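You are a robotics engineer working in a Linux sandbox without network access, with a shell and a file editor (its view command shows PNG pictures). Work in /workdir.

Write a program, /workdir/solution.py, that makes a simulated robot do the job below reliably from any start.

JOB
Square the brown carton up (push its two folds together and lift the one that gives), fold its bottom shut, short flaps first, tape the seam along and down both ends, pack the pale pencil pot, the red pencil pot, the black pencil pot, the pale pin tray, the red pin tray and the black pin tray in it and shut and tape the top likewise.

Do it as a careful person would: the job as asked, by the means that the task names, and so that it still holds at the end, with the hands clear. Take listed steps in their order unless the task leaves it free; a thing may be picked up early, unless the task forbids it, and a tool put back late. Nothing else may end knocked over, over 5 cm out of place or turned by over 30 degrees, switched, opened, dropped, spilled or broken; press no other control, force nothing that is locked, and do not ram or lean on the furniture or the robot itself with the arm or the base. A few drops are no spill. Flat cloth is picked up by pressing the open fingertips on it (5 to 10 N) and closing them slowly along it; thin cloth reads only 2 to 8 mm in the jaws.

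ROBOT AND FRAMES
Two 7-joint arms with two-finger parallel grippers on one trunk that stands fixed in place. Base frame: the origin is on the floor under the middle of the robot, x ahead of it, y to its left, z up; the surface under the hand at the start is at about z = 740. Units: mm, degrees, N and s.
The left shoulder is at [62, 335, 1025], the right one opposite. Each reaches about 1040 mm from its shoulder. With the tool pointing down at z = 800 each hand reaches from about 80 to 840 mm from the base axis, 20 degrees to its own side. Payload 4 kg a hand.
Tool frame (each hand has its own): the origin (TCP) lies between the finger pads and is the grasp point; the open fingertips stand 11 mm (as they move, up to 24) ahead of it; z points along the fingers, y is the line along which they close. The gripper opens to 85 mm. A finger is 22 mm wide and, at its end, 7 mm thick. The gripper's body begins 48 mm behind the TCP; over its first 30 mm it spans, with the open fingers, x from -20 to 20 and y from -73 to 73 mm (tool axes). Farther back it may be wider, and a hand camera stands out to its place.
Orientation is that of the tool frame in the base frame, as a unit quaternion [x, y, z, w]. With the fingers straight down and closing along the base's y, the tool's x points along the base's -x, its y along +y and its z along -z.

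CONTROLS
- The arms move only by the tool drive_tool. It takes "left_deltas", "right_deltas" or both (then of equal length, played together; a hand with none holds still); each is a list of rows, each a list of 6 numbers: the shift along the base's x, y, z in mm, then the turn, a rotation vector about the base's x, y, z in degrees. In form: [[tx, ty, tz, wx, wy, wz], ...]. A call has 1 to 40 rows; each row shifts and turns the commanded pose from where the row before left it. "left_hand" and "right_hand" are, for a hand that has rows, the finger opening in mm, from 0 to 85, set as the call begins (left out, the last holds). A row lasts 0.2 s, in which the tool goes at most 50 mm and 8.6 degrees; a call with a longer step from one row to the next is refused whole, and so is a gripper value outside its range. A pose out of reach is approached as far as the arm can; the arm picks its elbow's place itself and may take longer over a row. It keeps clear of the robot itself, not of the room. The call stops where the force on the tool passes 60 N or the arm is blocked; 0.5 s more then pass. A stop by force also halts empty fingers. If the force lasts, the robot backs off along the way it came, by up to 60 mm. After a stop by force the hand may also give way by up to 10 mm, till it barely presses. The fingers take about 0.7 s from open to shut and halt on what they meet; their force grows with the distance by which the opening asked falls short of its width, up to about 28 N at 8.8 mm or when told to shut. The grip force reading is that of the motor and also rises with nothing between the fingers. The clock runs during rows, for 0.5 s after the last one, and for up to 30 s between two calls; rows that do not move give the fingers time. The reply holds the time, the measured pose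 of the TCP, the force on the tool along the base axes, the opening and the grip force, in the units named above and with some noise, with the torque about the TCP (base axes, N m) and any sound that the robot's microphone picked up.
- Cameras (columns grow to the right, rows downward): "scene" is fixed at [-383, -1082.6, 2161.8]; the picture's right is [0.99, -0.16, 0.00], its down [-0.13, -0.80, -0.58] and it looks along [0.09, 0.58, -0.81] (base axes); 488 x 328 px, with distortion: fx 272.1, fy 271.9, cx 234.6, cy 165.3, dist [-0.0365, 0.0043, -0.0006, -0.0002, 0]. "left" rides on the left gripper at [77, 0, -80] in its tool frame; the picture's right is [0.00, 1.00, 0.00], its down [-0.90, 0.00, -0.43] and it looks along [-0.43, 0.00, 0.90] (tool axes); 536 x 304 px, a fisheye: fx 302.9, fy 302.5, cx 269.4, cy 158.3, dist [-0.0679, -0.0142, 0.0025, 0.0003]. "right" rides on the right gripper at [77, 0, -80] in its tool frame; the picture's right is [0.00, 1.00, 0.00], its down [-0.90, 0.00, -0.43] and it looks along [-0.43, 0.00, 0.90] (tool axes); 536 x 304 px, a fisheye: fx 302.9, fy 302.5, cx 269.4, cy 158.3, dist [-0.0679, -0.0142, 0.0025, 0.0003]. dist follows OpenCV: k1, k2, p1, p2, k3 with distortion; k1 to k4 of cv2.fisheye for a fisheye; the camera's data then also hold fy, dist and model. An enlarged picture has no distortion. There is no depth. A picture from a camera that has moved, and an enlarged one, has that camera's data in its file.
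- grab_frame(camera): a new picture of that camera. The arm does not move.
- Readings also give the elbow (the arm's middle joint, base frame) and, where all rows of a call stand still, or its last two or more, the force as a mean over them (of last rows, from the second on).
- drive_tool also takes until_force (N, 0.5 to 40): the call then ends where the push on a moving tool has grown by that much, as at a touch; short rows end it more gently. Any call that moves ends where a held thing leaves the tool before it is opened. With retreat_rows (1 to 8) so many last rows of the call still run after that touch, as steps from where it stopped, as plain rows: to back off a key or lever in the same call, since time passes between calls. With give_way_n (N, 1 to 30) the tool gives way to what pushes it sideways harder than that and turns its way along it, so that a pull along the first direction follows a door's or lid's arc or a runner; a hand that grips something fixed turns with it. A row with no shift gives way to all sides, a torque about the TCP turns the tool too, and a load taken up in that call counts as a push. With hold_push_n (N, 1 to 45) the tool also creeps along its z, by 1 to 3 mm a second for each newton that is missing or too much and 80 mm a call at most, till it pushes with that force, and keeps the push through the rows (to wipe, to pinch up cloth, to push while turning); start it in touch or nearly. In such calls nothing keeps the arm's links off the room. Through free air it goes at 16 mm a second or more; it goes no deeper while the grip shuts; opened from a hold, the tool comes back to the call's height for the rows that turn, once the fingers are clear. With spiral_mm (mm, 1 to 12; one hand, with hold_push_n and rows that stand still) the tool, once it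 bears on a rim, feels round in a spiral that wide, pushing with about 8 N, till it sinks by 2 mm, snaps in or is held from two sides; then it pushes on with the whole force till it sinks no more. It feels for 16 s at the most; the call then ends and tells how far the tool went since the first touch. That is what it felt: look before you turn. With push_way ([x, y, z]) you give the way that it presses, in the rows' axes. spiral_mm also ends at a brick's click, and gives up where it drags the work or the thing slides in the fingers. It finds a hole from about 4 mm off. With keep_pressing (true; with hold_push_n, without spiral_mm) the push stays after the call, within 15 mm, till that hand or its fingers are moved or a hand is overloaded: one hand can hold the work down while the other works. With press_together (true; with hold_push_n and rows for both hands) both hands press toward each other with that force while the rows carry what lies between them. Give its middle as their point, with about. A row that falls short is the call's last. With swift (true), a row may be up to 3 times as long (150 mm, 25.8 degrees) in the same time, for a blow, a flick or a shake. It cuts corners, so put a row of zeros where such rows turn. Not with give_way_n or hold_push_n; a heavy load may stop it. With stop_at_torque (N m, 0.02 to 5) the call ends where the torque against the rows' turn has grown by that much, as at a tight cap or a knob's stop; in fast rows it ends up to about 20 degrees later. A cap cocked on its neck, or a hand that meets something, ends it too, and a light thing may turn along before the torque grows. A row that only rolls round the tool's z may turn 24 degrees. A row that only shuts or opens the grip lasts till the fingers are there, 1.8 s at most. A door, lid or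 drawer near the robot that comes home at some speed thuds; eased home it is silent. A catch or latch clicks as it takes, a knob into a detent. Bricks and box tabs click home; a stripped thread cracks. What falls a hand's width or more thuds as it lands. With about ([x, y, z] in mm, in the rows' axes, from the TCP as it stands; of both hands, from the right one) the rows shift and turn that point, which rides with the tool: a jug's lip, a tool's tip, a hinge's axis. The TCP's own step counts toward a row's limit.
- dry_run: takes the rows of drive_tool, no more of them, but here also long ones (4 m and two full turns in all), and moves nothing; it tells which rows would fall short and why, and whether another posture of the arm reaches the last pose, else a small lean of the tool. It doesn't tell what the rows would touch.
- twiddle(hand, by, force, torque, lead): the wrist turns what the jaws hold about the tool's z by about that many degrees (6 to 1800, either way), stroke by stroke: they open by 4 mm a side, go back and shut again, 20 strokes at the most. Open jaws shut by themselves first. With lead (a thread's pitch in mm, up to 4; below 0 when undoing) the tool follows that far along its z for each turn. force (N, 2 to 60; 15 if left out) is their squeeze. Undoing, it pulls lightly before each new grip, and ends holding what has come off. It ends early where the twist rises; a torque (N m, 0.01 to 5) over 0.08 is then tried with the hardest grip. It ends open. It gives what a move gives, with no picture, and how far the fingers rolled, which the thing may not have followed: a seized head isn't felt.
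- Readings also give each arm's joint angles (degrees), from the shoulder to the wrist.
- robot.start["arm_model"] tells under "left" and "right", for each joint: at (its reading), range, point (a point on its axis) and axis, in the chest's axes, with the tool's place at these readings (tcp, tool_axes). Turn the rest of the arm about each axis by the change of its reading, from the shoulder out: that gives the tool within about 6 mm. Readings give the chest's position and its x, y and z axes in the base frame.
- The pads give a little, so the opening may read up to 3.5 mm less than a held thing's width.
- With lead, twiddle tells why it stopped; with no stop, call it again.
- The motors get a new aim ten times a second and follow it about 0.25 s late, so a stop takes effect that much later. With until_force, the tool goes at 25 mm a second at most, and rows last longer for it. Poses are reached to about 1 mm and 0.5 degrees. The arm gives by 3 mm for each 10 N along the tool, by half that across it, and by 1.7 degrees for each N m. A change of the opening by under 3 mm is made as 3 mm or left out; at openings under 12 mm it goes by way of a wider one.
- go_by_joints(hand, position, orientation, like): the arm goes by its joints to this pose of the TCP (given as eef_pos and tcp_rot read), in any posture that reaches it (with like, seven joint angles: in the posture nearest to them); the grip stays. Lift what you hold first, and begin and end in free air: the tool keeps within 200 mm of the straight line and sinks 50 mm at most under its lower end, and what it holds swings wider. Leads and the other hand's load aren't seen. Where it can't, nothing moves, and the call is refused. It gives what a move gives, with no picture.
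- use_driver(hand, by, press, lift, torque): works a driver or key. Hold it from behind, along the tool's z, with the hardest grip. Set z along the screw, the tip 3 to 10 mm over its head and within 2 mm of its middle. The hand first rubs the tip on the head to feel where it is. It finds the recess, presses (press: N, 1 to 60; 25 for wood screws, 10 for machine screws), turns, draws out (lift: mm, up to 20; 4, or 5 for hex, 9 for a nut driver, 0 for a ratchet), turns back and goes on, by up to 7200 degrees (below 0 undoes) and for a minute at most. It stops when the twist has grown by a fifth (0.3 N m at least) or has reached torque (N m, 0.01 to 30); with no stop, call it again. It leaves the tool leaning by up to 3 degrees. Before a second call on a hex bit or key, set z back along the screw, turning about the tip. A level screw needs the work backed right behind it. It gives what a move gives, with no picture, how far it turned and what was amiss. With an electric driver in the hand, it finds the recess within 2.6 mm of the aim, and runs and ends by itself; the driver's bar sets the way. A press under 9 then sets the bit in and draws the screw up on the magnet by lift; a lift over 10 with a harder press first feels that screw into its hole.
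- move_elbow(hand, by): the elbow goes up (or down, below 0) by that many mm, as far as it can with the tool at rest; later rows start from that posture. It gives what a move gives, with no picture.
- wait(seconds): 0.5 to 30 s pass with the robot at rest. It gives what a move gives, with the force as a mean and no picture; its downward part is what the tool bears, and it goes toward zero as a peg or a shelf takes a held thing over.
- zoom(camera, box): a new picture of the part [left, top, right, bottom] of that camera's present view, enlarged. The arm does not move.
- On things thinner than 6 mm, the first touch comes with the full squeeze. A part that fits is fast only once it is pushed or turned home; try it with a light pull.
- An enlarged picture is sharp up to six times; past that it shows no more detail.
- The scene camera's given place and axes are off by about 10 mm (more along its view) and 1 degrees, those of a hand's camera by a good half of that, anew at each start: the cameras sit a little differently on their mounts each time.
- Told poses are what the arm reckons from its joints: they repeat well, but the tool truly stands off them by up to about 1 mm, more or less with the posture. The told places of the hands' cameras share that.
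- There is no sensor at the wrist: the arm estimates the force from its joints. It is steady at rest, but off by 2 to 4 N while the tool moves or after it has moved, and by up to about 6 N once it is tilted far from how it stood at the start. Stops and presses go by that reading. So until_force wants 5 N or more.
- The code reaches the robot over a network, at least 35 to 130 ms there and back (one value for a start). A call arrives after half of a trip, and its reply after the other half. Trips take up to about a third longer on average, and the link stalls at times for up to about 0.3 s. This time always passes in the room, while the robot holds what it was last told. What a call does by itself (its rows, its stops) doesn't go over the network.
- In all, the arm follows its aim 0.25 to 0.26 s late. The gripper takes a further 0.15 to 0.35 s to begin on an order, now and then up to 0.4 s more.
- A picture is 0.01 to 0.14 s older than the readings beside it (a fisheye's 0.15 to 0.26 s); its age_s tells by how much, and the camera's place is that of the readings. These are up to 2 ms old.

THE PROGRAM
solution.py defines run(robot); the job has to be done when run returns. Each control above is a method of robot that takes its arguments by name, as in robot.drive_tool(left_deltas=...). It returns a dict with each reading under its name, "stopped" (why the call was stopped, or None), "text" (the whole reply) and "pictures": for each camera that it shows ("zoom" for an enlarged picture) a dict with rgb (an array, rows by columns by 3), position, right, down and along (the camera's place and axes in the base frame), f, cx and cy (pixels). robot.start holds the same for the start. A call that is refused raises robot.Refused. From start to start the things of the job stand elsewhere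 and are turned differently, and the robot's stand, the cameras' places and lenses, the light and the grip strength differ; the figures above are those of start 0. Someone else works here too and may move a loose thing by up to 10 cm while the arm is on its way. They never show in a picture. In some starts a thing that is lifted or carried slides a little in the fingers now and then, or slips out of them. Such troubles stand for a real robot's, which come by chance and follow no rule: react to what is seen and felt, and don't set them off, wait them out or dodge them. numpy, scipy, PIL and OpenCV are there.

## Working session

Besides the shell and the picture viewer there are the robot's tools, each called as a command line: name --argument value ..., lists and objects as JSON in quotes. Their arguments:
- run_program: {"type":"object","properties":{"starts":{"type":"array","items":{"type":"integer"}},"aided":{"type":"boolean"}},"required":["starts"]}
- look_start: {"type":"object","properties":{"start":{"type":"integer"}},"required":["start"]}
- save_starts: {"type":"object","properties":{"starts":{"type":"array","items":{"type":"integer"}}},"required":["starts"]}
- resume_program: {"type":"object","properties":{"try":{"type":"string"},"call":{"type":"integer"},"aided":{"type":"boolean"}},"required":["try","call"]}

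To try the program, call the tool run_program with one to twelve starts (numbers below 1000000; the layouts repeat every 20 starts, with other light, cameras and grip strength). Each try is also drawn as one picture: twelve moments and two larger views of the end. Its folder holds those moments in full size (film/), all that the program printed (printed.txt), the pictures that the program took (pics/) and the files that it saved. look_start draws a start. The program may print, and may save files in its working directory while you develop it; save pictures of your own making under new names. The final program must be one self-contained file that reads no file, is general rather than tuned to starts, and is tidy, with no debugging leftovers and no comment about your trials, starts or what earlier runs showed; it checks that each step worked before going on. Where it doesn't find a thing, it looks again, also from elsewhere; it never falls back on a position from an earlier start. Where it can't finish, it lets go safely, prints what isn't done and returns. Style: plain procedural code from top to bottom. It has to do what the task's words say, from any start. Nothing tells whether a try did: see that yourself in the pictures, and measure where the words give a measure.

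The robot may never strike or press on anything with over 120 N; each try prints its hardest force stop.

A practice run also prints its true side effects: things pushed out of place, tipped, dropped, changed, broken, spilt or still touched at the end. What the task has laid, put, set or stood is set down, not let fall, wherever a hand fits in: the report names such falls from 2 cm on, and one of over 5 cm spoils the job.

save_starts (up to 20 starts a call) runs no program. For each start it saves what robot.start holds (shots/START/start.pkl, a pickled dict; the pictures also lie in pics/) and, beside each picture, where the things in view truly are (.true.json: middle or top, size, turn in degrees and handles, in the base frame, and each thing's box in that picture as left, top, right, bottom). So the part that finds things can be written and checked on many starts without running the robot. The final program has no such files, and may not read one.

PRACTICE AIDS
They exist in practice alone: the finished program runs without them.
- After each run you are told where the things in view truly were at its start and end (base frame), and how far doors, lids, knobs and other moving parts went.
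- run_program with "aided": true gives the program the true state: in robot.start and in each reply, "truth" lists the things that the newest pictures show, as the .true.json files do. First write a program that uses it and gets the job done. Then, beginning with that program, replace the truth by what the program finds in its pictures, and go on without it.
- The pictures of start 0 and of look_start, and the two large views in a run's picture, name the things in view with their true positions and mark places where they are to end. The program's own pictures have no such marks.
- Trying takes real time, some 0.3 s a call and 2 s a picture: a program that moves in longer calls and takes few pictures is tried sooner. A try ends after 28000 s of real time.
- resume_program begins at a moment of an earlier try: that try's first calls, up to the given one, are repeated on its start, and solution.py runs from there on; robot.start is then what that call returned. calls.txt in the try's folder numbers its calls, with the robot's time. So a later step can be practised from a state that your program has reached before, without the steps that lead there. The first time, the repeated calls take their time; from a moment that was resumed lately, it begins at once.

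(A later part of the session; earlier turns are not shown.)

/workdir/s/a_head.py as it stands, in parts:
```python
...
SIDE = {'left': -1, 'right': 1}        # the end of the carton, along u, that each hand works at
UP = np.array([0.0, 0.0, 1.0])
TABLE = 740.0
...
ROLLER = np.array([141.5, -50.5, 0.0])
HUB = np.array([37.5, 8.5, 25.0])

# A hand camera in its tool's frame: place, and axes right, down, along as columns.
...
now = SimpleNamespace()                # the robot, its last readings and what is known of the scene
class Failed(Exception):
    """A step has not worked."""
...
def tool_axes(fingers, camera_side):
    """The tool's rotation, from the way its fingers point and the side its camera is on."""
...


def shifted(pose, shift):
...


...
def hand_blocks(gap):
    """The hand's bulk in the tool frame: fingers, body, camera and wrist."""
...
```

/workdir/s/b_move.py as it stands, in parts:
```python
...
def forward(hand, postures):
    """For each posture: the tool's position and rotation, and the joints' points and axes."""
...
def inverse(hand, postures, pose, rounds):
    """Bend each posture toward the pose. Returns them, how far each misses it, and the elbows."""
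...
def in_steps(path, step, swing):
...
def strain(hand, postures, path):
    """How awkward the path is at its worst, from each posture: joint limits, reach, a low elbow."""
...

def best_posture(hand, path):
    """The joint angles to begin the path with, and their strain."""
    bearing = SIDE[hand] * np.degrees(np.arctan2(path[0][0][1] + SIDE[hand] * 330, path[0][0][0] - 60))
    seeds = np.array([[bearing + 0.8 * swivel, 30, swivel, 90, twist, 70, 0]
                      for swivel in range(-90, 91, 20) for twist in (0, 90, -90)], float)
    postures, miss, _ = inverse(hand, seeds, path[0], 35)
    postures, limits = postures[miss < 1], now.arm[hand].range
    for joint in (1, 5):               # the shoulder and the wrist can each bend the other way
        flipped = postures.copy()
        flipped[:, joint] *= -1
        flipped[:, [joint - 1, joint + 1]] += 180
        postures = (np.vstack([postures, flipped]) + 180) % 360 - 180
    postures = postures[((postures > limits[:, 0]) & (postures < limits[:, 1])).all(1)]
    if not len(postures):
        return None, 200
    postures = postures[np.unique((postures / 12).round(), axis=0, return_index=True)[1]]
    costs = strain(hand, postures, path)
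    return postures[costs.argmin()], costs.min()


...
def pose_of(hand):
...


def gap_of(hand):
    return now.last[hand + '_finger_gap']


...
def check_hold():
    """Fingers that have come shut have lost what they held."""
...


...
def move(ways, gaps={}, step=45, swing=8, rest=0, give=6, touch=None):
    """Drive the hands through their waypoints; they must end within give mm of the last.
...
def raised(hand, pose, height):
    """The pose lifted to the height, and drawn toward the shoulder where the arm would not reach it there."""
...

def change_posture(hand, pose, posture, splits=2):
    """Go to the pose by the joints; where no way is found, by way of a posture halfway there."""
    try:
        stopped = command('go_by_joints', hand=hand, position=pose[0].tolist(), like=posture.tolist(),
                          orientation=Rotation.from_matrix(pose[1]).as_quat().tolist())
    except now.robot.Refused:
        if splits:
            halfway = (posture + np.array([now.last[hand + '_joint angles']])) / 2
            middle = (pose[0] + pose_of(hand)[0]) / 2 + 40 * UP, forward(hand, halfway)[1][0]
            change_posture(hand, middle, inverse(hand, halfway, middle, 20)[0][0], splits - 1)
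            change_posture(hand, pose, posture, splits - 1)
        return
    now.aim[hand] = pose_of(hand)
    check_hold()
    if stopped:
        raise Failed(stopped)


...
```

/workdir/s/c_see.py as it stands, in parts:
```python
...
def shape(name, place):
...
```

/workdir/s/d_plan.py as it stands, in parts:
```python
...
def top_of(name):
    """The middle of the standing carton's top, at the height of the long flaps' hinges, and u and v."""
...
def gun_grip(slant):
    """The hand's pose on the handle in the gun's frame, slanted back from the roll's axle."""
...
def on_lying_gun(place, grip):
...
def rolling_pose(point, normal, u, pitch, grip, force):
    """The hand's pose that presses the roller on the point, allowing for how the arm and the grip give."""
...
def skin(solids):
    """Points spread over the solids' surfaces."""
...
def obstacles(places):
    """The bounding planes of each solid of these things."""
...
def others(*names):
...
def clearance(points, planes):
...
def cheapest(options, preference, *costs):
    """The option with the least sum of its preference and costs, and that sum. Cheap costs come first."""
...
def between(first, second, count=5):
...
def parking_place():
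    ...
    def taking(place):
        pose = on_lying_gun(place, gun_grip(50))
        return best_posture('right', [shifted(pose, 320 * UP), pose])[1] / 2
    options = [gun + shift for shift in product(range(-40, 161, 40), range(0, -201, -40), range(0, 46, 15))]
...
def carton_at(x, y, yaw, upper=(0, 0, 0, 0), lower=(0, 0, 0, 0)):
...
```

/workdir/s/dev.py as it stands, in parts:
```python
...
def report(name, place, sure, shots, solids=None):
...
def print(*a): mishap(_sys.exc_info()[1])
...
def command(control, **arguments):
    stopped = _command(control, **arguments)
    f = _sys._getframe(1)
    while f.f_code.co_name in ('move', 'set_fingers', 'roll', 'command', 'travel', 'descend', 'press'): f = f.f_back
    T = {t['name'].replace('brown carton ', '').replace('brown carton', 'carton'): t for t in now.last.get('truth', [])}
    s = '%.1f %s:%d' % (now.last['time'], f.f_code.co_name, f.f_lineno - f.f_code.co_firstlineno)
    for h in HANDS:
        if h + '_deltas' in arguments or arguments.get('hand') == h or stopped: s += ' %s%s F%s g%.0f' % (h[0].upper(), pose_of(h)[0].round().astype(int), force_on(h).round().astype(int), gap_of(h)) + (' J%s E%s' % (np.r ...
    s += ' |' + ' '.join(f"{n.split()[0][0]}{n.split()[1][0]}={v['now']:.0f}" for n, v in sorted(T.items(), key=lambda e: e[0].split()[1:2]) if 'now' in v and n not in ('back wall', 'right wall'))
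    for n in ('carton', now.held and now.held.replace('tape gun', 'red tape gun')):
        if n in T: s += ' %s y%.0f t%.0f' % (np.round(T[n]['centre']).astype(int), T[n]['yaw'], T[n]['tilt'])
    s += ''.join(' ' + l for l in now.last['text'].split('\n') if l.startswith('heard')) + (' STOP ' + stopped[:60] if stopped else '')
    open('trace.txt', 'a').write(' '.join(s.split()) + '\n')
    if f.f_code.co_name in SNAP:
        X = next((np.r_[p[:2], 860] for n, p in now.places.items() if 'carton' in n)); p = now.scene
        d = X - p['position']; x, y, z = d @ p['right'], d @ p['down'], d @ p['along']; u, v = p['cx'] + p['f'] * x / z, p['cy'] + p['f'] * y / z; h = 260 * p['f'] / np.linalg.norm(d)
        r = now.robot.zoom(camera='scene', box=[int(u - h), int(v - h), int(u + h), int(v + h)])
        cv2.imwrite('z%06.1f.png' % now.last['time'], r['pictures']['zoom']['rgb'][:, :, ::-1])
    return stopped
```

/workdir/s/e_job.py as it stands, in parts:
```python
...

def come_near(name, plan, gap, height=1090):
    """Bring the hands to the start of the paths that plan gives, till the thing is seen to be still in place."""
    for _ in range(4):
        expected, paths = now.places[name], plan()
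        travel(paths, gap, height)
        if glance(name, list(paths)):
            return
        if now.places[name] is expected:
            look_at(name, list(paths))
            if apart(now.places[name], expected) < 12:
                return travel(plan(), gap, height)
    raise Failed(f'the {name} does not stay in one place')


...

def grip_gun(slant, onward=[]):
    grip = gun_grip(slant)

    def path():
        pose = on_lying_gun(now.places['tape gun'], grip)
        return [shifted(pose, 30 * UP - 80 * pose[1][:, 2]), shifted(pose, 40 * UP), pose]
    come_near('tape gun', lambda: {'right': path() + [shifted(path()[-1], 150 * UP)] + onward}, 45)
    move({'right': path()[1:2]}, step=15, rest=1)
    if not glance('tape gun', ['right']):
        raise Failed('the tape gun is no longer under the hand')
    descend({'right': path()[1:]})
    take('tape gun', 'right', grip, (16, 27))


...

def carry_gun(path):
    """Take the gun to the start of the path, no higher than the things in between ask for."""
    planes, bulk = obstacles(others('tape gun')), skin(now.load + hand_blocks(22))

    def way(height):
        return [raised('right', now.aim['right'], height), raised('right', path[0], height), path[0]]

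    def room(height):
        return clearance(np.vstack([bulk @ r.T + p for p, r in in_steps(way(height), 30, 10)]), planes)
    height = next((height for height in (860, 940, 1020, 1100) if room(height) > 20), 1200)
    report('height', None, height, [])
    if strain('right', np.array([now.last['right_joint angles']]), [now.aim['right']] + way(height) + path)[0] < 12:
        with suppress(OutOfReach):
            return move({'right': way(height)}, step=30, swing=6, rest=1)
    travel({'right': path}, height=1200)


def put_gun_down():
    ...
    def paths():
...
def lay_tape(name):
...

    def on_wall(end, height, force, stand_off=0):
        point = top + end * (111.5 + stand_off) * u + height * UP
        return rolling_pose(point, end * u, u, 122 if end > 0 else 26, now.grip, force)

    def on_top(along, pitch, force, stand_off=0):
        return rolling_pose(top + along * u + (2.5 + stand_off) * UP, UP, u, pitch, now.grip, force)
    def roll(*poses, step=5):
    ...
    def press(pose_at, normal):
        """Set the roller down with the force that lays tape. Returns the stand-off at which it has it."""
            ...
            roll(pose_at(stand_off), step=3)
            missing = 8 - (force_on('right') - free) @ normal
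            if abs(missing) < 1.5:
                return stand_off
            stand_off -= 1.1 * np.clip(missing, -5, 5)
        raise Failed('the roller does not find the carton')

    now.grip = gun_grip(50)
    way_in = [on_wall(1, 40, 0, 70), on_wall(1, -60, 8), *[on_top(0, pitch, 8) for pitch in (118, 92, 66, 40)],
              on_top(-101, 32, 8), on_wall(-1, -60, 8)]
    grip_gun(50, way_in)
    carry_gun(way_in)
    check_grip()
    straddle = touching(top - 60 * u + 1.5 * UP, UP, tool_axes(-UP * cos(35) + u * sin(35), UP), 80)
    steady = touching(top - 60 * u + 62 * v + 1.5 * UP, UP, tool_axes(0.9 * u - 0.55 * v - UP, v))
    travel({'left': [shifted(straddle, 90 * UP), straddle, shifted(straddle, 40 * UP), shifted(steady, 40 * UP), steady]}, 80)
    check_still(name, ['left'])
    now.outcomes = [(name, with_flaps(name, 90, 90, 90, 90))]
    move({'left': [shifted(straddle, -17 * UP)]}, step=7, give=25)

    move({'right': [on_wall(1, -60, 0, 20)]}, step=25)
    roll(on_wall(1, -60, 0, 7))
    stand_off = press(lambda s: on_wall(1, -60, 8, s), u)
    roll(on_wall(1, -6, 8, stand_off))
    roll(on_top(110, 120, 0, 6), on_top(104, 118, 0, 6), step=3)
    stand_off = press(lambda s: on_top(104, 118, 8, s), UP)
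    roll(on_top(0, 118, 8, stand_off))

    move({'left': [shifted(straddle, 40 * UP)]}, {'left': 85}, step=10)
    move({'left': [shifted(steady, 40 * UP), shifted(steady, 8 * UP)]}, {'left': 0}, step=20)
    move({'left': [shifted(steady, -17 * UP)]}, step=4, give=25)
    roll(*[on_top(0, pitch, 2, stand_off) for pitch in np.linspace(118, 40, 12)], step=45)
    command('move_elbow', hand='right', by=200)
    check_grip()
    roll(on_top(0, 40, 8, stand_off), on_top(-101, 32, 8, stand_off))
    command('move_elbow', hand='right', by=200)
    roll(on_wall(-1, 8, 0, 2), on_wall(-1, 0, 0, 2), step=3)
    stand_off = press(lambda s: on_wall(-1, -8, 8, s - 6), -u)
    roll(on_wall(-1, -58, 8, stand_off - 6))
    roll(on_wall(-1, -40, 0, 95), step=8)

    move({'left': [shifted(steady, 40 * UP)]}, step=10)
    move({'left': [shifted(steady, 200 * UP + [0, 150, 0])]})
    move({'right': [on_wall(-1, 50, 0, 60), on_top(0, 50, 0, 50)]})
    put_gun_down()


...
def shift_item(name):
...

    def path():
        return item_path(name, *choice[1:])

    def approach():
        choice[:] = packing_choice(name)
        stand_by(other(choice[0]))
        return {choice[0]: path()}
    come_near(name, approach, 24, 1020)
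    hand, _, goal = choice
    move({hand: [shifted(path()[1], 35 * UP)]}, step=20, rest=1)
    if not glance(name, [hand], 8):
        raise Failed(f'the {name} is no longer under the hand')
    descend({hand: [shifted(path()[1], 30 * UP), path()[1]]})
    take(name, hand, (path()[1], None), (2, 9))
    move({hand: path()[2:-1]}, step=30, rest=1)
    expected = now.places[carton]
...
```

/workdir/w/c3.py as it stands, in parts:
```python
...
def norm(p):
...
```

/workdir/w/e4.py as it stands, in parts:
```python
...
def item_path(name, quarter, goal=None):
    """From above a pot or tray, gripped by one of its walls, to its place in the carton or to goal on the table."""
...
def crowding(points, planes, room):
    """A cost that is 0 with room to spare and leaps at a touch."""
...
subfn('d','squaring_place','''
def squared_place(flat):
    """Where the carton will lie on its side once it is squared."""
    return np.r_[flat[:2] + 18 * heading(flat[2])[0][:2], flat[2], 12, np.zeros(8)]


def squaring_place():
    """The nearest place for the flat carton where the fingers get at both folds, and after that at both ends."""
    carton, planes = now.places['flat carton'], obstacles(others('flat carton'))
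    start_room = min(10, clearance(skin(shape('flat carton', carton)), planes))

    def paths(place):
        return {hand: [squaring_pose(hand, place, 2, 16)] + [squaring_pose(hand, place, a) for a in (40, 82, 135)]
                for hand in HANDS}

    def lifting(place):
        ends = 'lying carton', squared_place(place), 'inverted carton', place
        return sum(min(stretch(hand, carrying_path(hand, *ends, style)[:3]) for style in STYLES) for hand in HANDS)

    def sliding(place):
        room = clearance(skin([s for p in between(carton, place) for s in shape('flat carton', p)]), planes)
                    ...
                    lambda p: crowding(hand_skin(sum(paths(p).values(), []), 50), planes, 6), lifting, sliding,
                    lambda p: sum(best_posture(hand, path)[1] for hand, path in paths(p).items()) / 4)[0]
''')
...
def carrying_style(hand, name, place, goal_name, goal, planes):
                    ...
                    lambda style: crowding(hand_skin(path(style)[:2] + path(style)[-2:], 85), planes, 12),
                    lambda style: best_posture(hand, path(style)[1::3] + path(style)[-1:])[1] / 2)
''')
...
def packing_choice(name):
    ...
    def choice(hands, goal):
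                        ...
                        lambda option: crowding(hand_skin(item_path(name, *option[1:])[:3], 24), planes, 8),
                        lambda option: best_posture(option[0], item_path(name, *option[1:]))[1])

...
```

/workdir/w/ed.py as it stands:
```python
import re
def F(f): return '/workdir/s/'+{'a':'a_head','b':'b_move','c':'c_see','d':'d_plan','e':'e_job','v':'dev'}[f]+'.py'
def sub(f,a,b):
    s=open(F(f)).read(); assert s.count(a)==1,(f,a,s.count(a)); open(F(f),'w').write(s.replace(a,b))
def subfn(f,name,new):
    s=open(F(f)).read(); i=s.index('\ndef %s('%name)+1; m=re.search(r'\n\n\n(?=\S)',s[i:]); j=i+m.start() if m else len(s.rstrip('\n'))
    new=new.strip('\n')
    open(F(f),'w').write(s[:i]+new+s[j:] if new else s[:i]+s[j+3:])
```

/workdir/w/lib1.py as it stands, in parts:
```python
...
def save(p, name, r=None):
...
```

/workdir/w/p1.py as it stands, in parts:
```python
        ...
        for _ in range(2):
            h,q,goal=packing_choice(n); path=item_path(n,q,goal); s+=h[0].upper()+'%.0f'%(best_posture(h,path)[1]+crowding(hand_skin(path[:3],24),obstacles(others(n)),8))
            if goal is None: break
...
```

```bash
cd /workdir/w; cat > e1.py <<'E'
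from ed import *
s=open(F('b')).read()
s=s.replace('''def best_posture(hand, path):
    """The joint angles to begin the path with, and their strain."""''','''def postures_for(hand, path):
    """Joint angles to begin the path with, and the strain of each."""''').replace('''        return None, 200
''','''        return now.arm[hand].at[None], np.array([200.0])
''').replace('''    costs = strain(hand, postures, path)
    return postures[costs.argmin()], costs.min()
''','''    return postures, strain(hand, postures, path)


def least_strain(hand, path):
    return postures_for(hand, path)[1].min()


def ranked_postures(hand, path, like, weight):
    """The good postures for the path and their costs, best first; each degree away from like adds weight."""
    postures, costs = postures_for(hand, path)
    costs = costs + weight * np.abs(postures - like).max(1)
    best = [i for i in costs.argsort()[:5] if costs[i] < costs.min() + 3]
    return postures[best], costs[best]
''').replace('''def gap_of(hand):''','''def joints_of(hand):
    return np.array(now.last[hand + '_joint angles'], float)


def gap_of(hand):''')
open(F('b'),'w').write(s)
subfn('b','change_posture','''
def go_by_joints(hand, pose, posture):
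    """Go to the pose in that posture. Returns whether the arm has found a way."""
    try:
        stopped = command('go_by_joints', hand=hand, position=pose[0].tolist(), like=posture.tolist(),
                          orientation=Rotation.from_matrix(pose[1]).as_quat().tolist())
    except now.robot.Refused:
        return False
    now.aim[hand] = pose_of(hand)
    check_hold()
    if stopped:
        raise Failed(stopped)
    return True


def waiting_pose(hand):
    return np.array([340.0, -700 * SIDE[hand], 1100]), tool_axes(-UP, np.array([1.0, 0, 0]))


def change_posture(hand, pose, postures):
    """Go to the pose in the first posture that there is a way to, if need be by way of open space."""
    if not any(go_by_joints(hand, pose, posture) for posture in postures):
        open_space = np.array([400.0, -400 * SIDE[hand], 1220]), pose[1]
        if go_by_joints(hand, open_space, postures[0]):
            go_by_joints(hand, pose, postures[0])
''')
subfn('b','waiting_pose','')
subfn('b','travel','''
def travel(paths, gap=None, height=1090, like=None, slack=1):
    """Take the hands over everything to the start of their paths, in postures that suit the rest."""
    move({hand: [raised(hand, now.aim[hand], height)] for hand in paths}, give=np.inf)
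    for hand, path in paths.items():
        path, present = [raised(hand, path[0], height)] + path, joints_of(hand)
        postures, costs = ranked_postures(hand, path, *((present, 0.01) if like is None else (like, 0.04)))
        if like is not None or strain(hand, present[None], [now.aim[hand]] + path)[0] > costs[0] + slack:
            change_posture(hand, path[0], postures)
    try:
        move({hand: [raised(hand, path[0], height), path[0]] for hand, path in paths.items()},
             {hand: gap for hand in paths if gap is not None and not (now.held and hand == now.holder)}, rest=1)
    except OutOfReach:
        if slack < 0:
            raise
        travel(paths, gap, height, like, -np.inf)
''')
import re
s=open(F('d')).read()
s=s.replace("best_posture('right', [shifted(pose, 320 * UP), pose])[1]","least_strain('right', [shifted(pose, 320 * UP), pose])").replace("best_posture(hand, path)[1]","least_strain(hand, path)").replace("best_posture(hand, path(style)[1::3] + path(style)[-1:])[1]","least_strain(hand, path(style)[1::3] + path(style)[-1:])").replace("best_posture(option[0], item_path(name, *option[1:]))[1]","least_strain(option[0], item_path(name, *option[1:]))")
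assert 'best_posture' not in s
open(F('d'),'w').write(s)
sub('e','''def come_near(name, plan, gap, height=1090):''','''def come_near(name, plan, gap, **how):''')
sub('e','''        travel(paths, gap, height)''','''        travel(paths, gap, **how)''')
sub('e','''return travel(plan(), gap, height)''','''return travel(plan(), gap, **how)''')
sub('e','''come_near(name, approach, 24, 1020)''','''come_near(name, approach, 24, height=1020)''')
sub('e','''def grip_gun(slant, onward=[]):''','''def grip_gun(slant, onward=[], like=None):''')
sub('e','''lambda: {'right': path() + [shifted(path()[-1], 150 * UP)] + onward}, 45)''','''lambda: {'right': path() + onward}, 45, like=like)''')
subfn('e','carry_gun','''
def carry_gun(path):
    """Take the gun to the start of the path by the joints, no higher than the things in between ask for."""
    planes, bulk = obstacles(others('tape gun')) + [np.array([[0, 0, 1, -TABLE]])], skin(now.load + hand_blocks(22))
    for height in (860, 940, 1020, 1100, 1200):
        start, goal = raised('right', now.aim['right'], height), raised('right', path[0], height)
        first = inverse('right', joints_of('right')[None], start, 12)[0][0]
        postures = ranked_postures('right', [goal] + path, first, 0.04)[0]
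        positions, rotations = forward('right', between(first, postures[0], 30))[:2]
        if clearance(np.vstack(bulk @ rotations.transpose(0, 2, 1) + positions[:, None]), planes) > 30:
            break
    report('height', postures[0], height, [])
    move({'right': [start]}, step=20, give=np.inf)
    if not go_by_joints('right', goal, postures[0]):
        travel({'right': path}, height=1200)
    move({'right': path[:1]}, step=25, rest=1)
''')
sub('e','''    def on_wall(end, height, force, stand_off=0):
        point = top + end * (111.5 + stand_off) * u + height * UP
        return rolling_pose(point, end * u, u, 122 if end > 0 else 26, now.grip, force)
''','''    def on_wall(end, height, force, stand_off=0):
        point = top + end * (111.5 + stand_off) * u + height * UP
        pitch = 122 if end > 0 else np.interp(stand_off, [10, 95], [38, 58])
        return rolling_pose(point, end * u, u, pitch, now.grip, force)
''')
sub('e','''    way_in = [on_wall(1, 40, 0, 70), on_wall(1, -60, 8), *[on_top(0, pitch, 8) for pitch in (118, 92, 66, 40)],
              on_top(-101, 32, 8), on_wall(-1, -60, 8)]
    grip_gun(50, way_in)
''','''    way_in = [on_wall(1, 0, 0, 70), on_wall(1, -LEG, 8), *[on_top(0, pitch, 8) for pitch in (118, 92, 66, 40)],
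              on_top(-101, 38, 8), on_wall(-1, -LEG, 8)]
    postures, costs = postures_for('right', way_in)
    grip_gun(50, like=postures[costs.argmin()])
''')
sub('e','''    move({'right': [on_wall(1, -60, 0, 20)]}, step=25)
    roll(on_wall(1, -60, 0, 7))
    stand_off = press(lambda s: on_wall(1, -60, 8, s), u)''','''    move({'right': [on_wall(1, -LEG, 0, 20)]}, step=25)
    roll(on_wall(1, -LEG, 0, 7))
    stand_off = press(lambda s: on_wall(1, -LEG, 8, s), u)''')
sub('e',"on_top(-101, 32, 8, stand_off))","on_top(-101, 38, 8, stand_off))")
sub('e','''    roll(on_wall(-1, -58, 8, stand_off - 6))
    roll(on_wall(-1, -40, 0, 95), step=8)''','''    roll(on_wall(-1, -LEG, 8, stand_off - 6))
    roll(on_wall(-1, -LEG, 0, 10), on_wall(-1, -LEG, 0, 95), step=8)''')
sub('e',"move({'right': [on_wall(-1, 50, 0, 60), on_top(0, 50, 0, 50)]})","move({'right': [on_wall(-1, 50, 0, 60), on_top(0, 50, 0, 50)]}, step=30)")
sub('a',"HUB = np.array([37.5, 8.5, 25.0])","HUB = np.array([37.5, 8.5, 25.0])\nLEG = 46                               # how far a strip of tape runs down each end of the carton")
sub('v',"'travel', 'descend', 'press')","'travel', 'descend', 'press', 'change_posture', '<genexpr>')")
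sub('v',"    stopped = _command(control, **arguments)\n","    try: stopped = _command(control, **arguments)\n    except now.robot.Refused as e:\n        open('trace.txt', 'a').write('%.1f REFUSED %s %s %s\\n' % (now.last['time'], arguments.get('hand'), np.round(arguments.get('like', 0)), str(e)[:60])); raise\n")
E
python3 e1.py; sed -i 's/best_posture(h,path)\[1\]/least_strain(h,path)/' p1.py; for k in 11 12; do cp ../runs/068_start$k/state01.txt st$k.txt; done;  for k in 14 15; do cp ../runs/069_start$k/state01.txt st$k.txt; done; cat > t2.py <<'E'
from ld import *
np.set_printoptions(precision=0,suppress=True,linewidth=200)
for pl,name,gun in (((360,-340,-91),'upright carton',(523,-540,13)),((465,-280,-70),'inverted carton',(520,-540,13)),((440,-220,-70),'upright carton',(560,-560,0)),((420,-340,-80),'upright carton',(501,-667,18)),((420,-340,-83),'inverted carton',(392,-670,10)),((480,-200,-70),'upright carton',(600,-560,30)),((420,-380,-90),'inverted carton',(430,-700,-20))):
    now.places={name:carton_at(*pl)}; top,u,v=top_of(name); g=gun_grip(50)
    on_top=lambda along,pitch,so=0: rolling_pose(top+along*u+(2.5+so)*UP,UP,u,pitch,g,8)
    on_wall=lambda end,h,so=0: rolling_pose(top+end*(111.5+so)*u+h*UP,end*u,u,122 if end>0 else 38,g,8)
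    way=[on_wall(1,0,70),on_wall(1,-46)]+[on_top(0,p) for p in (118,92,66,40)]+[on_top(-101,38),on_wall(-1,-46)]
    P,c=postures_for('right',way); like=P[c.argmin()]
    pose=on_lying_gun(np.array(gun,float),g); path=[shifted(pose, 30 * UP - 80 * pose[1][:, 2]), shifted(pose, 40 * UP), pose]
    G,cg=ranked_postures('right',[raised('right',path[0],1090)]+path,like,0.04)
    q=G[:1]
    for p in in_steps([raised('right',path[0],1090)]+path,30,5): q=inverse('right',q,p,5)[0]
    print(pl,'tape',like,'%.1f'%c.min(),'grip',G[0],'%.1f'%cg[0],q[0])
    load=[(s-pose[0])@pose[1] for s in shape('tape gun',np.array(gun,float))]
    planes, bulk = obstacles(now.places) + [np.array([[0, 0, 1, -TABLE]])], skin(load + hand_blocks(22))
    def cg(aim,q,path):
      for height in (860, 940, 1020, 1100, 1200):
        start, goal = raised('right', aim, height), raised('right', path[0], height)
        first = inverse('right', q, start, 12)[0][0]
        postures,c = ranked_postures('right', [goal] + path, first, 0.04)
        positions, rotations = forward('right', between(first, postures[0], 30))[:2]
        cl=clearance(np.vstack(bulk @ rotations.transpose(0, 2, 1) + positions[:, None]), planes)
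        if cl>30: break
      print('    h',height,'%.0f'%cl,first,postures[0],'%.1f'%c[0],'z',positions[:,2].min().round(),positions[:,2].max().round()); return postures[:1]
    q=cg(pose,q,way); end=on_top(0,50,50)
    for p in in_steps(way+[end],30,5): q=inverse('right',q,p,5)[0]
    cg(end,q,[shifted(pose,80*UP),pose])
E
python3 t2.py
```

```text
(360, -340, -91) tape [  58.  -75.   79.  101. -147.  -66.   11.] 7.5 grip [ 59. -18. 113. 110. -40.  50.  93.] 7.4 [ 80. -76. 120. 127. -35. -12. 125.]
    h 1020 32 [ 77. -23. 125. 118. -49.  36. 104.] [  57.  -68.   81.   98. -155.  -66.   16.] 41.7 z 979.0 1067.0
    h 1200 100 [  -6.  -10.  -61.  105. -134.  -85.  -47.] [-117.   33.  -98.   92.    1.   52.   43.] 6.6 z 1200.0 1346.0
(465, -280, -70) tape [  99.  -71.   78.   69. -147.  -81.   13.] 1.4 grip [ 53. -29.  97. 110. -22.  43.  78.] 7.8 [ 81. -72. 125. 127. -10. -10.  98.]
    h 940 61 [ 74. -44. 112. 125. -22.  12.  88.] [ 103.  -72.   76.   66. -143.  -82.   11.] 6.3 z 940.0 1069.0
    h 1200 48 [  79.   -8.   16.  109. -122.  -76.  -41.] [ 63. -33.  82.  92.   1.  52.  43.] 7.5 z 1200.0 1472.0
(440, -220, -70) tape [  96.  -65.   95.   87. -159.  -59.   21.] 2.8 grip [  5.   2.  66. 119. -63.  51.  99.] 9.5 [ -19.   61.   43.  130. -125.   80.  156.]
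    h 860 64 [ -15.   45.   49.  131. -113.   71.  146.] [  96.  -65.   95.   87. -159.  -59.   21.] 8.0 z 860.0 1301.0
    h 1200 100 [  48.   -0.  -22.  102. -125.  -80.  -45.] [ 13.   1.  65.  98. -48.  56.  71.] 7.6 z 1200.0 1338.0
(420, -340, -80) tape [  79.  -69.   91.   84. -156.  -68.   24.] 4.2 grip [-69.  26.  11.  86. -55.  83. 112.] 6.7 [-67.  56.   3. 101. -76.  54. 151.]
    h 860 58 [-66.  45.   5. 101. -70.  59. 139.] [  79.  -69.   91.   84. -156.  -68.   24.] 9.9 z 860.0 1490.0
    h 1200 100 [  10.  -12.  -39.  109. -133.  -72.  -36.] [-93.  28. -42.  69. -31.  76.  79.] 6.9 z 1200.0 1386.0
(420, -340, -83) tape [  83.  -75.   68.   78. -139.  -81.    4.] 1.9 grip [ 43. -43.  98.  95.  -5.  60.  77.] 7.7 [ 59. -72. 124. 115.  11.  18.  90.]
    h 860 61 [ 56. -62. 116. 115.   6.  26.  85.] [  83.  -75.   68.   78. -139.  -81.    4.] 7.7 z 860.0 1069.0
    h 1200 36 [  66.   -8.    6.  109. -125.  -84.  -47.] [-101.   15.  -24.   82.  -44.   84.   93.] 7.4 z 1200.0 1346.0
(480, -200, -70) tape [ 102.  -63.  100.   84. -163.  -56.   22.] 15.0 grip [-41.  28.  29.  84. -63.  86. 112.] 6.5 [-41.  58.  19.  98. -86.  65. 149.]
    h 860 61 [-39.  48.  21.  98. -79.  67. 139.] [ 102.  -63.  100.   84. -163.  -56.   22.] 20.6 z 860.0 1493.0
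    h 1200 100 [  71.    3.    7.   98. -125.  -76.  -42.] [-70.  28. -31.  66. -35.  76.  78.] 7.0 z 1200.0 1352.0
(420, -380, -90) tape [  76.  -75.   68.   78. -139.  -81.    3.] 1.8 grip [ 13. -21.  77. 122. -30.  31.  71.] 13.0 [ 64. -76. 121. 135. -13. -32.  93.]
    h 940 63 [ 56. -43. 108. 132. -33.  -6.  86.] [  76.  -75.   68.   78. -139.  -81.    3.] 6.0 z 940.0 1069.0
    h 1200 -1 [  60.   -7.    7.  108. -125.  -84.  -47.] [  33.  -32.   68.  101. -165.  -43. -162.] 9.5 z 1177.0 1200.0
```

```bash
cd /workdir/w; cat > e1.py <<'E'
from ed import *
subfn('b','ranked_postures','''
def sweep(hand, first, last):
    """The tool's positions and rotations as the joints turn evenly from one posture to another."""
    return forward(hand, np.linspace(first, last, 25))[:2]


def detour(hand, first, last):
    """The cost of going by the joints: how far they turn, and how far the tool swings."""
    return np.abs(last - first).max() / 200 + np.linalg.norm(np.diff(sweep(hand, first, last)[0], axis=0), axis=1).sum() / 500
''')
subfn('b','travel','''
def travel(paths, gap=None, height=1090, like=None, slack=0):
    """Take the hands over everything to the start of their paths, in postures that suit the rest,
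    and with the upper arm as in the posture like, if that is given."""
    move({hand: [raised(hand, now.aim[hand], height)] for hand in paths}, give=np.inf)
    for hand, path in paths.items():
        path, present = [raised(hand, path[0], height)] + path, joints_of(hand)
        postures, costs = postures_for(hand, path)
        costs += [detour(hand, present, posture) for posture in postures]
        if like is not None:
            costs += np.abs(postures - like)[:, :3].max(1) / 12
        if like is not None or strain(hand, present[None], [now.aim[hand]] + path)[0] > costs.min() + slack:
            change_posture(hand, path[0], [postures[i] for i in costs.argsort()[:5] if costs[i] < costs.min() + 3])
    try:
        move({hand: [raised(hand, path[0], height), path[0]] for hand, path in paths.items()},
             {hand: gap for hand in paths if gap is not None and not (now.held and hand == now.holder)}, rest=1)
    except OutOfReach:
        if slack < 0:
            raise
        travel(paths, gap, height, like, -np.inf)
''')
sub('d','''def squared_place(flat):''','''def way_with_gun(path):
    """The poses to leave from and to arrive at, and the posture to arrive in, that take the gun by the joints
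    to the start of the path: clear of everything, and no higher than need be."""
    planes, bulk = obstacles(others('tape gun')) + [np.array([[0, 0, 1, -TABLE]])], skin(now.load + hand_blocks(22))
    options = []
    for height in (860, 940, 1030, 1150):
        start, goal = raised('right', now.aim['right'], height), raised('right', path[0], height)
        first = inverse('right', joints_of('right')[None], start, 12)[0][0]
        for posture, cost in zip(*postures_for('right', [goal] + path)):
            positions, rotations = sweep('right', first, posture)
            cost += 2 * detour('right', first, posture) + (positions[:, 2].mean() - TABLE) / 50
            options.append((start, goal, posture, cost, positions, rotations))

    def swept(option):
        return crowding(np.vstack(bulk @ option[5].transpose(0, 2, 1) + option[4][:, None]), planes, 45)
    return cheapest(options, lambda option: option[3], swept)[0][:3]


def squared_place(flat):''')
subfn('e','carry_gun','''
def carry_gun(path):
    start, goal, posture = way_with_gun(path)
    report('height', posture, start[0][2], [])
    move({'right': [start]}, step=20, give=np.inf)
    if not go_by_joints('right', goal, posture):
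        travel({'right': path}, height=1200)
    move({'right': path[:1]}, step=25, rest=1)
''')
sub('e',"move({'right': [on_wall(-1, 50, 0, 60), on_top(0, 50, 0, 50)]}, step=30)","move({'right': [on_wall(-1, 40, 0, 60), on_top(0, 70, 0, 35), on_top(170, 100, 0, 35)]}, step=30)")
E
python3 e1.py; cat > t2.py <<'E'
from ld import *
np.set_printoptions(precision=0,suppress=True,linewidth=200)
for pl,name,gun in (((360,-340,-91),'upright carton',(523,-540,13)),((465,-280,-70),'inverted carton',(520,-540,13)),((440,-220,-70),'upright carton',(560,-560,0)),((420,-340,-80),'upright carton',(501,-667,18)),((420,-340,-83),'inverted carton',(392,-670,10)),((480,-200,-70),'upright carton',(600,-560,30)),((420,-380,-90),'inverted carton',(430,-700,-20))):
    now.places={name:carton_at(*pl)}; top,u,v=top_of(name); g=gun_grip(50); t0=time.time()
    on_top=lambda along,pitch,so=0: rolling_pose(top+along*u+(2.5+so)*UP,UP,u,pitch,g,8)
    on_wall=lambda end,h,so=0: rolling_pose(top+end*(111.5+so)*u+h*UP,end*u,u,122 if end>0 else 38,g,8)
    way=[on_wall(1,0,70),on_wall(1,-46)]+[on_top(0,p) for p in (118,92,66,40)]+[on_top(-101,38),on_wall(-1,-46)]
    P,c=postures_for('right',way); like=P[c.argmin()]
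    pose=on_lying_gun(np.array(gun,float),g); path=[shifted(pose, 30 * UP - 80 * pose[1][:, 2]), shifted(pose, 40 * UP), pose]
    G,cg=postures_for('right',[raised('right',path[0],1090)]+path); i=(cg+np.abs(G-like)[:,:3].max(1)/12).argmin()
    q=G[i:i+1]
    for p in in_steps([raised('right',path[0],1090)]+path,30,5): q=inverse('right',q,p,5)[0]
    print(pl,'tape',like,'%.1f'%c.min(),'grip',G[i],'%.1f'%cg[i],q[0])
    now.load=[(s-pose[0])@pose[1] for s in shape('tape gun',np.array(gun,float))]
    planes, bulk = obstacles(now.places) + [np.array([[0, 0, 1, -TABLE]])], skin(now.load + hand_blocks(22))
    def cg(aim,q,path):
      now.aim={'right':aim}; now.last={'right_joint angles':q[0]}
      start,goal,posture=way_with_gun(path); first=inverse('right',q,start,12)[0][0]; positions,rotations=sweep('right',first,posture)
      cl=clearance(np.vstack(bulk @ rotations.transpose(0, 2, 1) + positions[:, None]), planes)
      print('    h %.0f %.0f'%(start[0][2],goal[0][2]),'%.0f'%cl,first,posture,'%.1f'%strain('right',posture[None],[goal]+path)[0],'z',positions[:,2].min().round(),positions[:,2].max().round()); return posture[None]
    q=cg(pose,q,way); end=on_top(170,100,35)
    for p in in_steps(way+[on_wall(-1,40,60),on_top(0,70,35),end],30,5): q=inverse('right',q,p,5)[0]
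    cg(end,q,[shifted(pose,80*UP),pose])
E
time python3 t2.py
```

```text
(360, -340, -91) tape [  58.  -75.   79.  101. -147.  -66.   11.] 7.5 grip [ 58. -59.  66. 113.  39.  49.  18.] 2.8 [ 94. -60. 145. 126.  66. -22.  16.]
    h 1150 1150 74 [ 70. -58.  61. 102.  45.  57.   6.] [  64.  -67.   61.   84. -150.  -85.   -0.] 6.3 z 1146.0 1476.0
    h 1066 860 48 [  52.  -60.   60.  116. -139.  -59.   -2.] [ 83. -57. 119. 124. -32.   0. 106.] 2.4 z 860.0 1066.0
(465, -280, -70) tape [  99.  -71.   78.   69. -147.  -81.   13.] 1.4 grip [ 60. -59.  69. 110.  38.  48.  19.] 2.8 [ 93. -60. 144. 127.  65. -21.  17.]
    h 860 1069 36 [ 79. -58. 118. 128.  79.   0.  -3.] [ 103.  -72.   76.   66. -143.  -82.   11.] 1.4 z 860.0 1113.0
    h 1145 860 50 [  92.  -54.   71.   86. -142.  -70.    7.] [ 83. -57. 119. 125. -45.   0. 119.] 2.5 z 860.0 1145.0
(440, -220, -70) tape [  96.  -65.   95.   87. -159.  -59.   21.] 2.8 grip [ 61. -48.  72. 116.  48.  35.  -4.] 5.9 [110. -55. 158. 130.  42. -38.  20.]
    h 1030 1030 51 [ 72. -47.  85. 120.  65.  24. -19.] [  96.  -61.   95.   84. -163.  -62.   22.] 4.1 z 993.0 1205.0
    h 1066 860 44 [  83.  -31.   96.  107. -182.  -43.   40.] [ 101.  -46.  138.  128. -149.   20. -157.] 3.2 z 860.0 1066.0
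(420, -340, -80) tape [  79.  -69.   91.   84. -156.  -68.   24.] 4.2 grip [ 65. -48. 103.  84.   0.  60.  70.] 2.1 [ 75. -75. 122. 102.  14.  23.  83.]
    h 1030 1030 58 [ 69. -50. 106.  94.   1.  48.  71.] [  81.  -76.   75.   81. -143.  -78.   11.] 4.4 z 1013.0 1220.0
    h 1066 860 50 [  72.  -59.   72.  103. -139.  -60.    6.] [ 95. -49. 154. 100. -50.  42. 127.] 2.3 z 860.0 1066.0
(420, -340, -83) tape [  83.  -75.   68.   78. -139.  -81.    4.] 1.9 grip [ 44. -38. 105.  95. -14.  62.  84.] 2.1 [ 60. -70. 127. 115.  -0.  18. 100.]
    h 860 1069 58 [ 57. -59. 120. 115.  -5.  26.  95.] [  83.  -75.   68.   78. -139.  -81.    4.] 1.9 z 860.0 1069.0
    h 1145 860 50 [  73.  -57.   60.   95. -138.  -72.   -1.] [ 79. -45. 153. 113. -53.  40. 137.] 2.3 z 860.0 1145.0
(480, -200, -70) tape [ 102.  -63.  100.   84. -163.  -56.   22.] 15.0 grip [ 83. -48. 104.  82.   1.  58.  67.] 2.2 [ 93. -75. 122.  98.  14.  23.  80.]
    h 1030 1030 61 [ 88. -50. 108.  90.   2.  46.  68.] [ 103.  -59.  101.   81. -167.  -60.   23.] 12.2 z 1005.0 1192.0
    h 1066 860 50 [  94.  -29.  104.  103. -183.  -41.   38.] [112. -50. 154.  97. -50.  40. 123.] 2.4 z 860.0 1066.0
(420, -380, -90) tape [  76.  -75.   68.   78. -139.  -81.    3.] 1.8 grip [ 36. -49.  68. 119.  46.  36.  -2.] 8.3 [ 87. -56. 157. 134.  41. -40.  25.]
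    h 940 1069 62 [ 61. -35. 120. 132.  60.  -9.  -9.] [  76.  -75.   68.   78. -139.  -81.    3.] 1.8 z 940.0 1163.0
    h 1145 860 50 [  66.  -57.   60.   95. -138.  -72.   -2.] [ 66. -59. 115. 132. -24. -21.  86.] 5.0 z 860.0 1145.0
real	0m11.582s
user	0m11.102s
sys	0m0.604s
```

```bash
cd /workdir; grep -H "tape gun \[" runs/*start3/log.txt | awk '{s=0; for(i=1;i<=NF;i++) if($i ~ /^0\.[0-6][0-9]$/) s=1; if(s) print}' | cut -c1-120 | head -20; grep -H "slipped" runs/*/log.txt | cut -c1-150
```

```text
runs/060_start1/log.txt:!! 716 pack:1296>move:253>check_hold:225 the black pin tray has slipped out of the fingers
runs/060_start1/log.txt:!! 779 pack:1296>move:253>check_hold:225 the black pin tray has slipped out of the fingers heard: thud
runs/068_start11/log.txt:!! 243 tape_seam:1380>lay_tape:1343>carry_gun:1130>travel:322>move:263>check_hold:235 the tape gun has slipped out of the fin
runs/068_start12/log.txt:!! 251 tape_seam:1380>lay_tape:1343>carry_gun:1130>travel:322>move:263>check_hold:235 the tape gun has slipped out of the fin
```

```bash
cd /workdir; for d in runs/*start3; do echo -n "$d $(ls $d | grep -c png) $(ls $d/pics 2>/dev/null | wc -l) $(tail -1 $d/printed.txt | cut -c1-90)"; echo; done | tail -12; grep -l "thud" runs/*start3/*.txt
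```

```text
runs/042_start3 1 18 142.8 [(49.9, 1.2), (51.3, 3.4)] [('right wall', [374.0, -365.0, 920.0], 90.7), ('back wal
runs/043_start3 1 4 120.4 [(49.3, 0.7), (49.5, 0.0)] [('', [371.0, -254.0, 813.0], None)]
runs/044_start3 1 14 160.4 [(86.9, 1.3), (85.6, 0.3)] [('', [377.0, -251.0, 742.0], None)]
runs/045_start3 37 78 chest axes: [[1.0, 0.0, -0.0001], [0.0, 1.0,
runs/046_start3 8 26 <run_path>.Failed: the tape gun has turned in the fingers
runs/047_start3 4 6 256.9 0.0 15.9 [ 2.  -2.7 -3.8] []
runs/048_start3 10 18 257.7 22.4 19.6 [ 1.  -2.  -5.7] [0.19, -0.13, 0.32] [([448.0, -603.0, 1064.0], 89)]
runs/049_start3 3 4 253.4 22.4 19.9 [ 0.6 -1.6 -6.9] [0.34, -0.27, 0.29] [([438.0, -584.0, 960.0], 89)]
runs/050_start3 9 16 257.0 [ 432.3 -562.3 1012.3] 24.0 19.2 [  2.6 -11.5  -7.8] [-0.67, -0.66, -0.12] [([434.0,
runs/051_start3 3 6 chest axes: [[1.0, 0.0, 0.0], [0.0, 1.0, 0.0], [0.0, 0.0, 1.0]]
runs/052_start3 2 4 stopped in row 7 (right hand): the held thing left the tool; the commanded pose is now the
runs/054_start3 4 8 <lambda>:1214 > tape_seam:1140 > travel:289 > move:245 Failed('stopped in row 9 (right han
runs/027_start3/printed.txt
runs/052_start3/printed.txt
runs/052_start3/trace.txt
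```

```bash
cd /workdir; python3 -c "
from PIL import Image
import glob
ims=[]
for r in ('046','047','051','052','054'):
    f=sorted(glob.glob('runs/%s_start3/film/*'%r)); im=Image.open(f[-1]); print(r,f[-1],im.size); ims.append(im.convert('RGB').resize((480,320)))
W=Image.new('RGB',(1440,640))
for i,im in enumerate(ims): W.paste(im,(i%3*480,i//3*320))
W.save('w/m.png')"; ls runs/054_start3 runs/054_start3/film; tail -3 runs/054_start3/calls.txt runs/052_start3/calls.txt runs/051_start3/calls.txt
```

```text
046 runs/046_start3/film/11_301s.png (640, 400)
047 runs/047_start3/film/11_257s.png (640, 400)
051 runs/051_start3/film/11_247s.png (640, 400)
052 runs/052_start3/film/11_231s.png (640, 400)
054 runs/054_start3/film/11_231s.png (640, 400)
runs/054_start3:
calls.txt
film
film.png
log.txt
pics
printed.txt
solution.py
trace.txt
v001.pkl
v001_tape_gun.png
z0228.6.png
z0231.0.png

runs/054_start3/film:
00_206s.png
01_206s.png
02_207s.png
03_207s.png
04_207s.png
05_219s.png
06_219s.png
07_231s.png
08_231s.png
09_231s.png
10_231s.png
11_231s.pngtail: option used in invalid context -- 3
```

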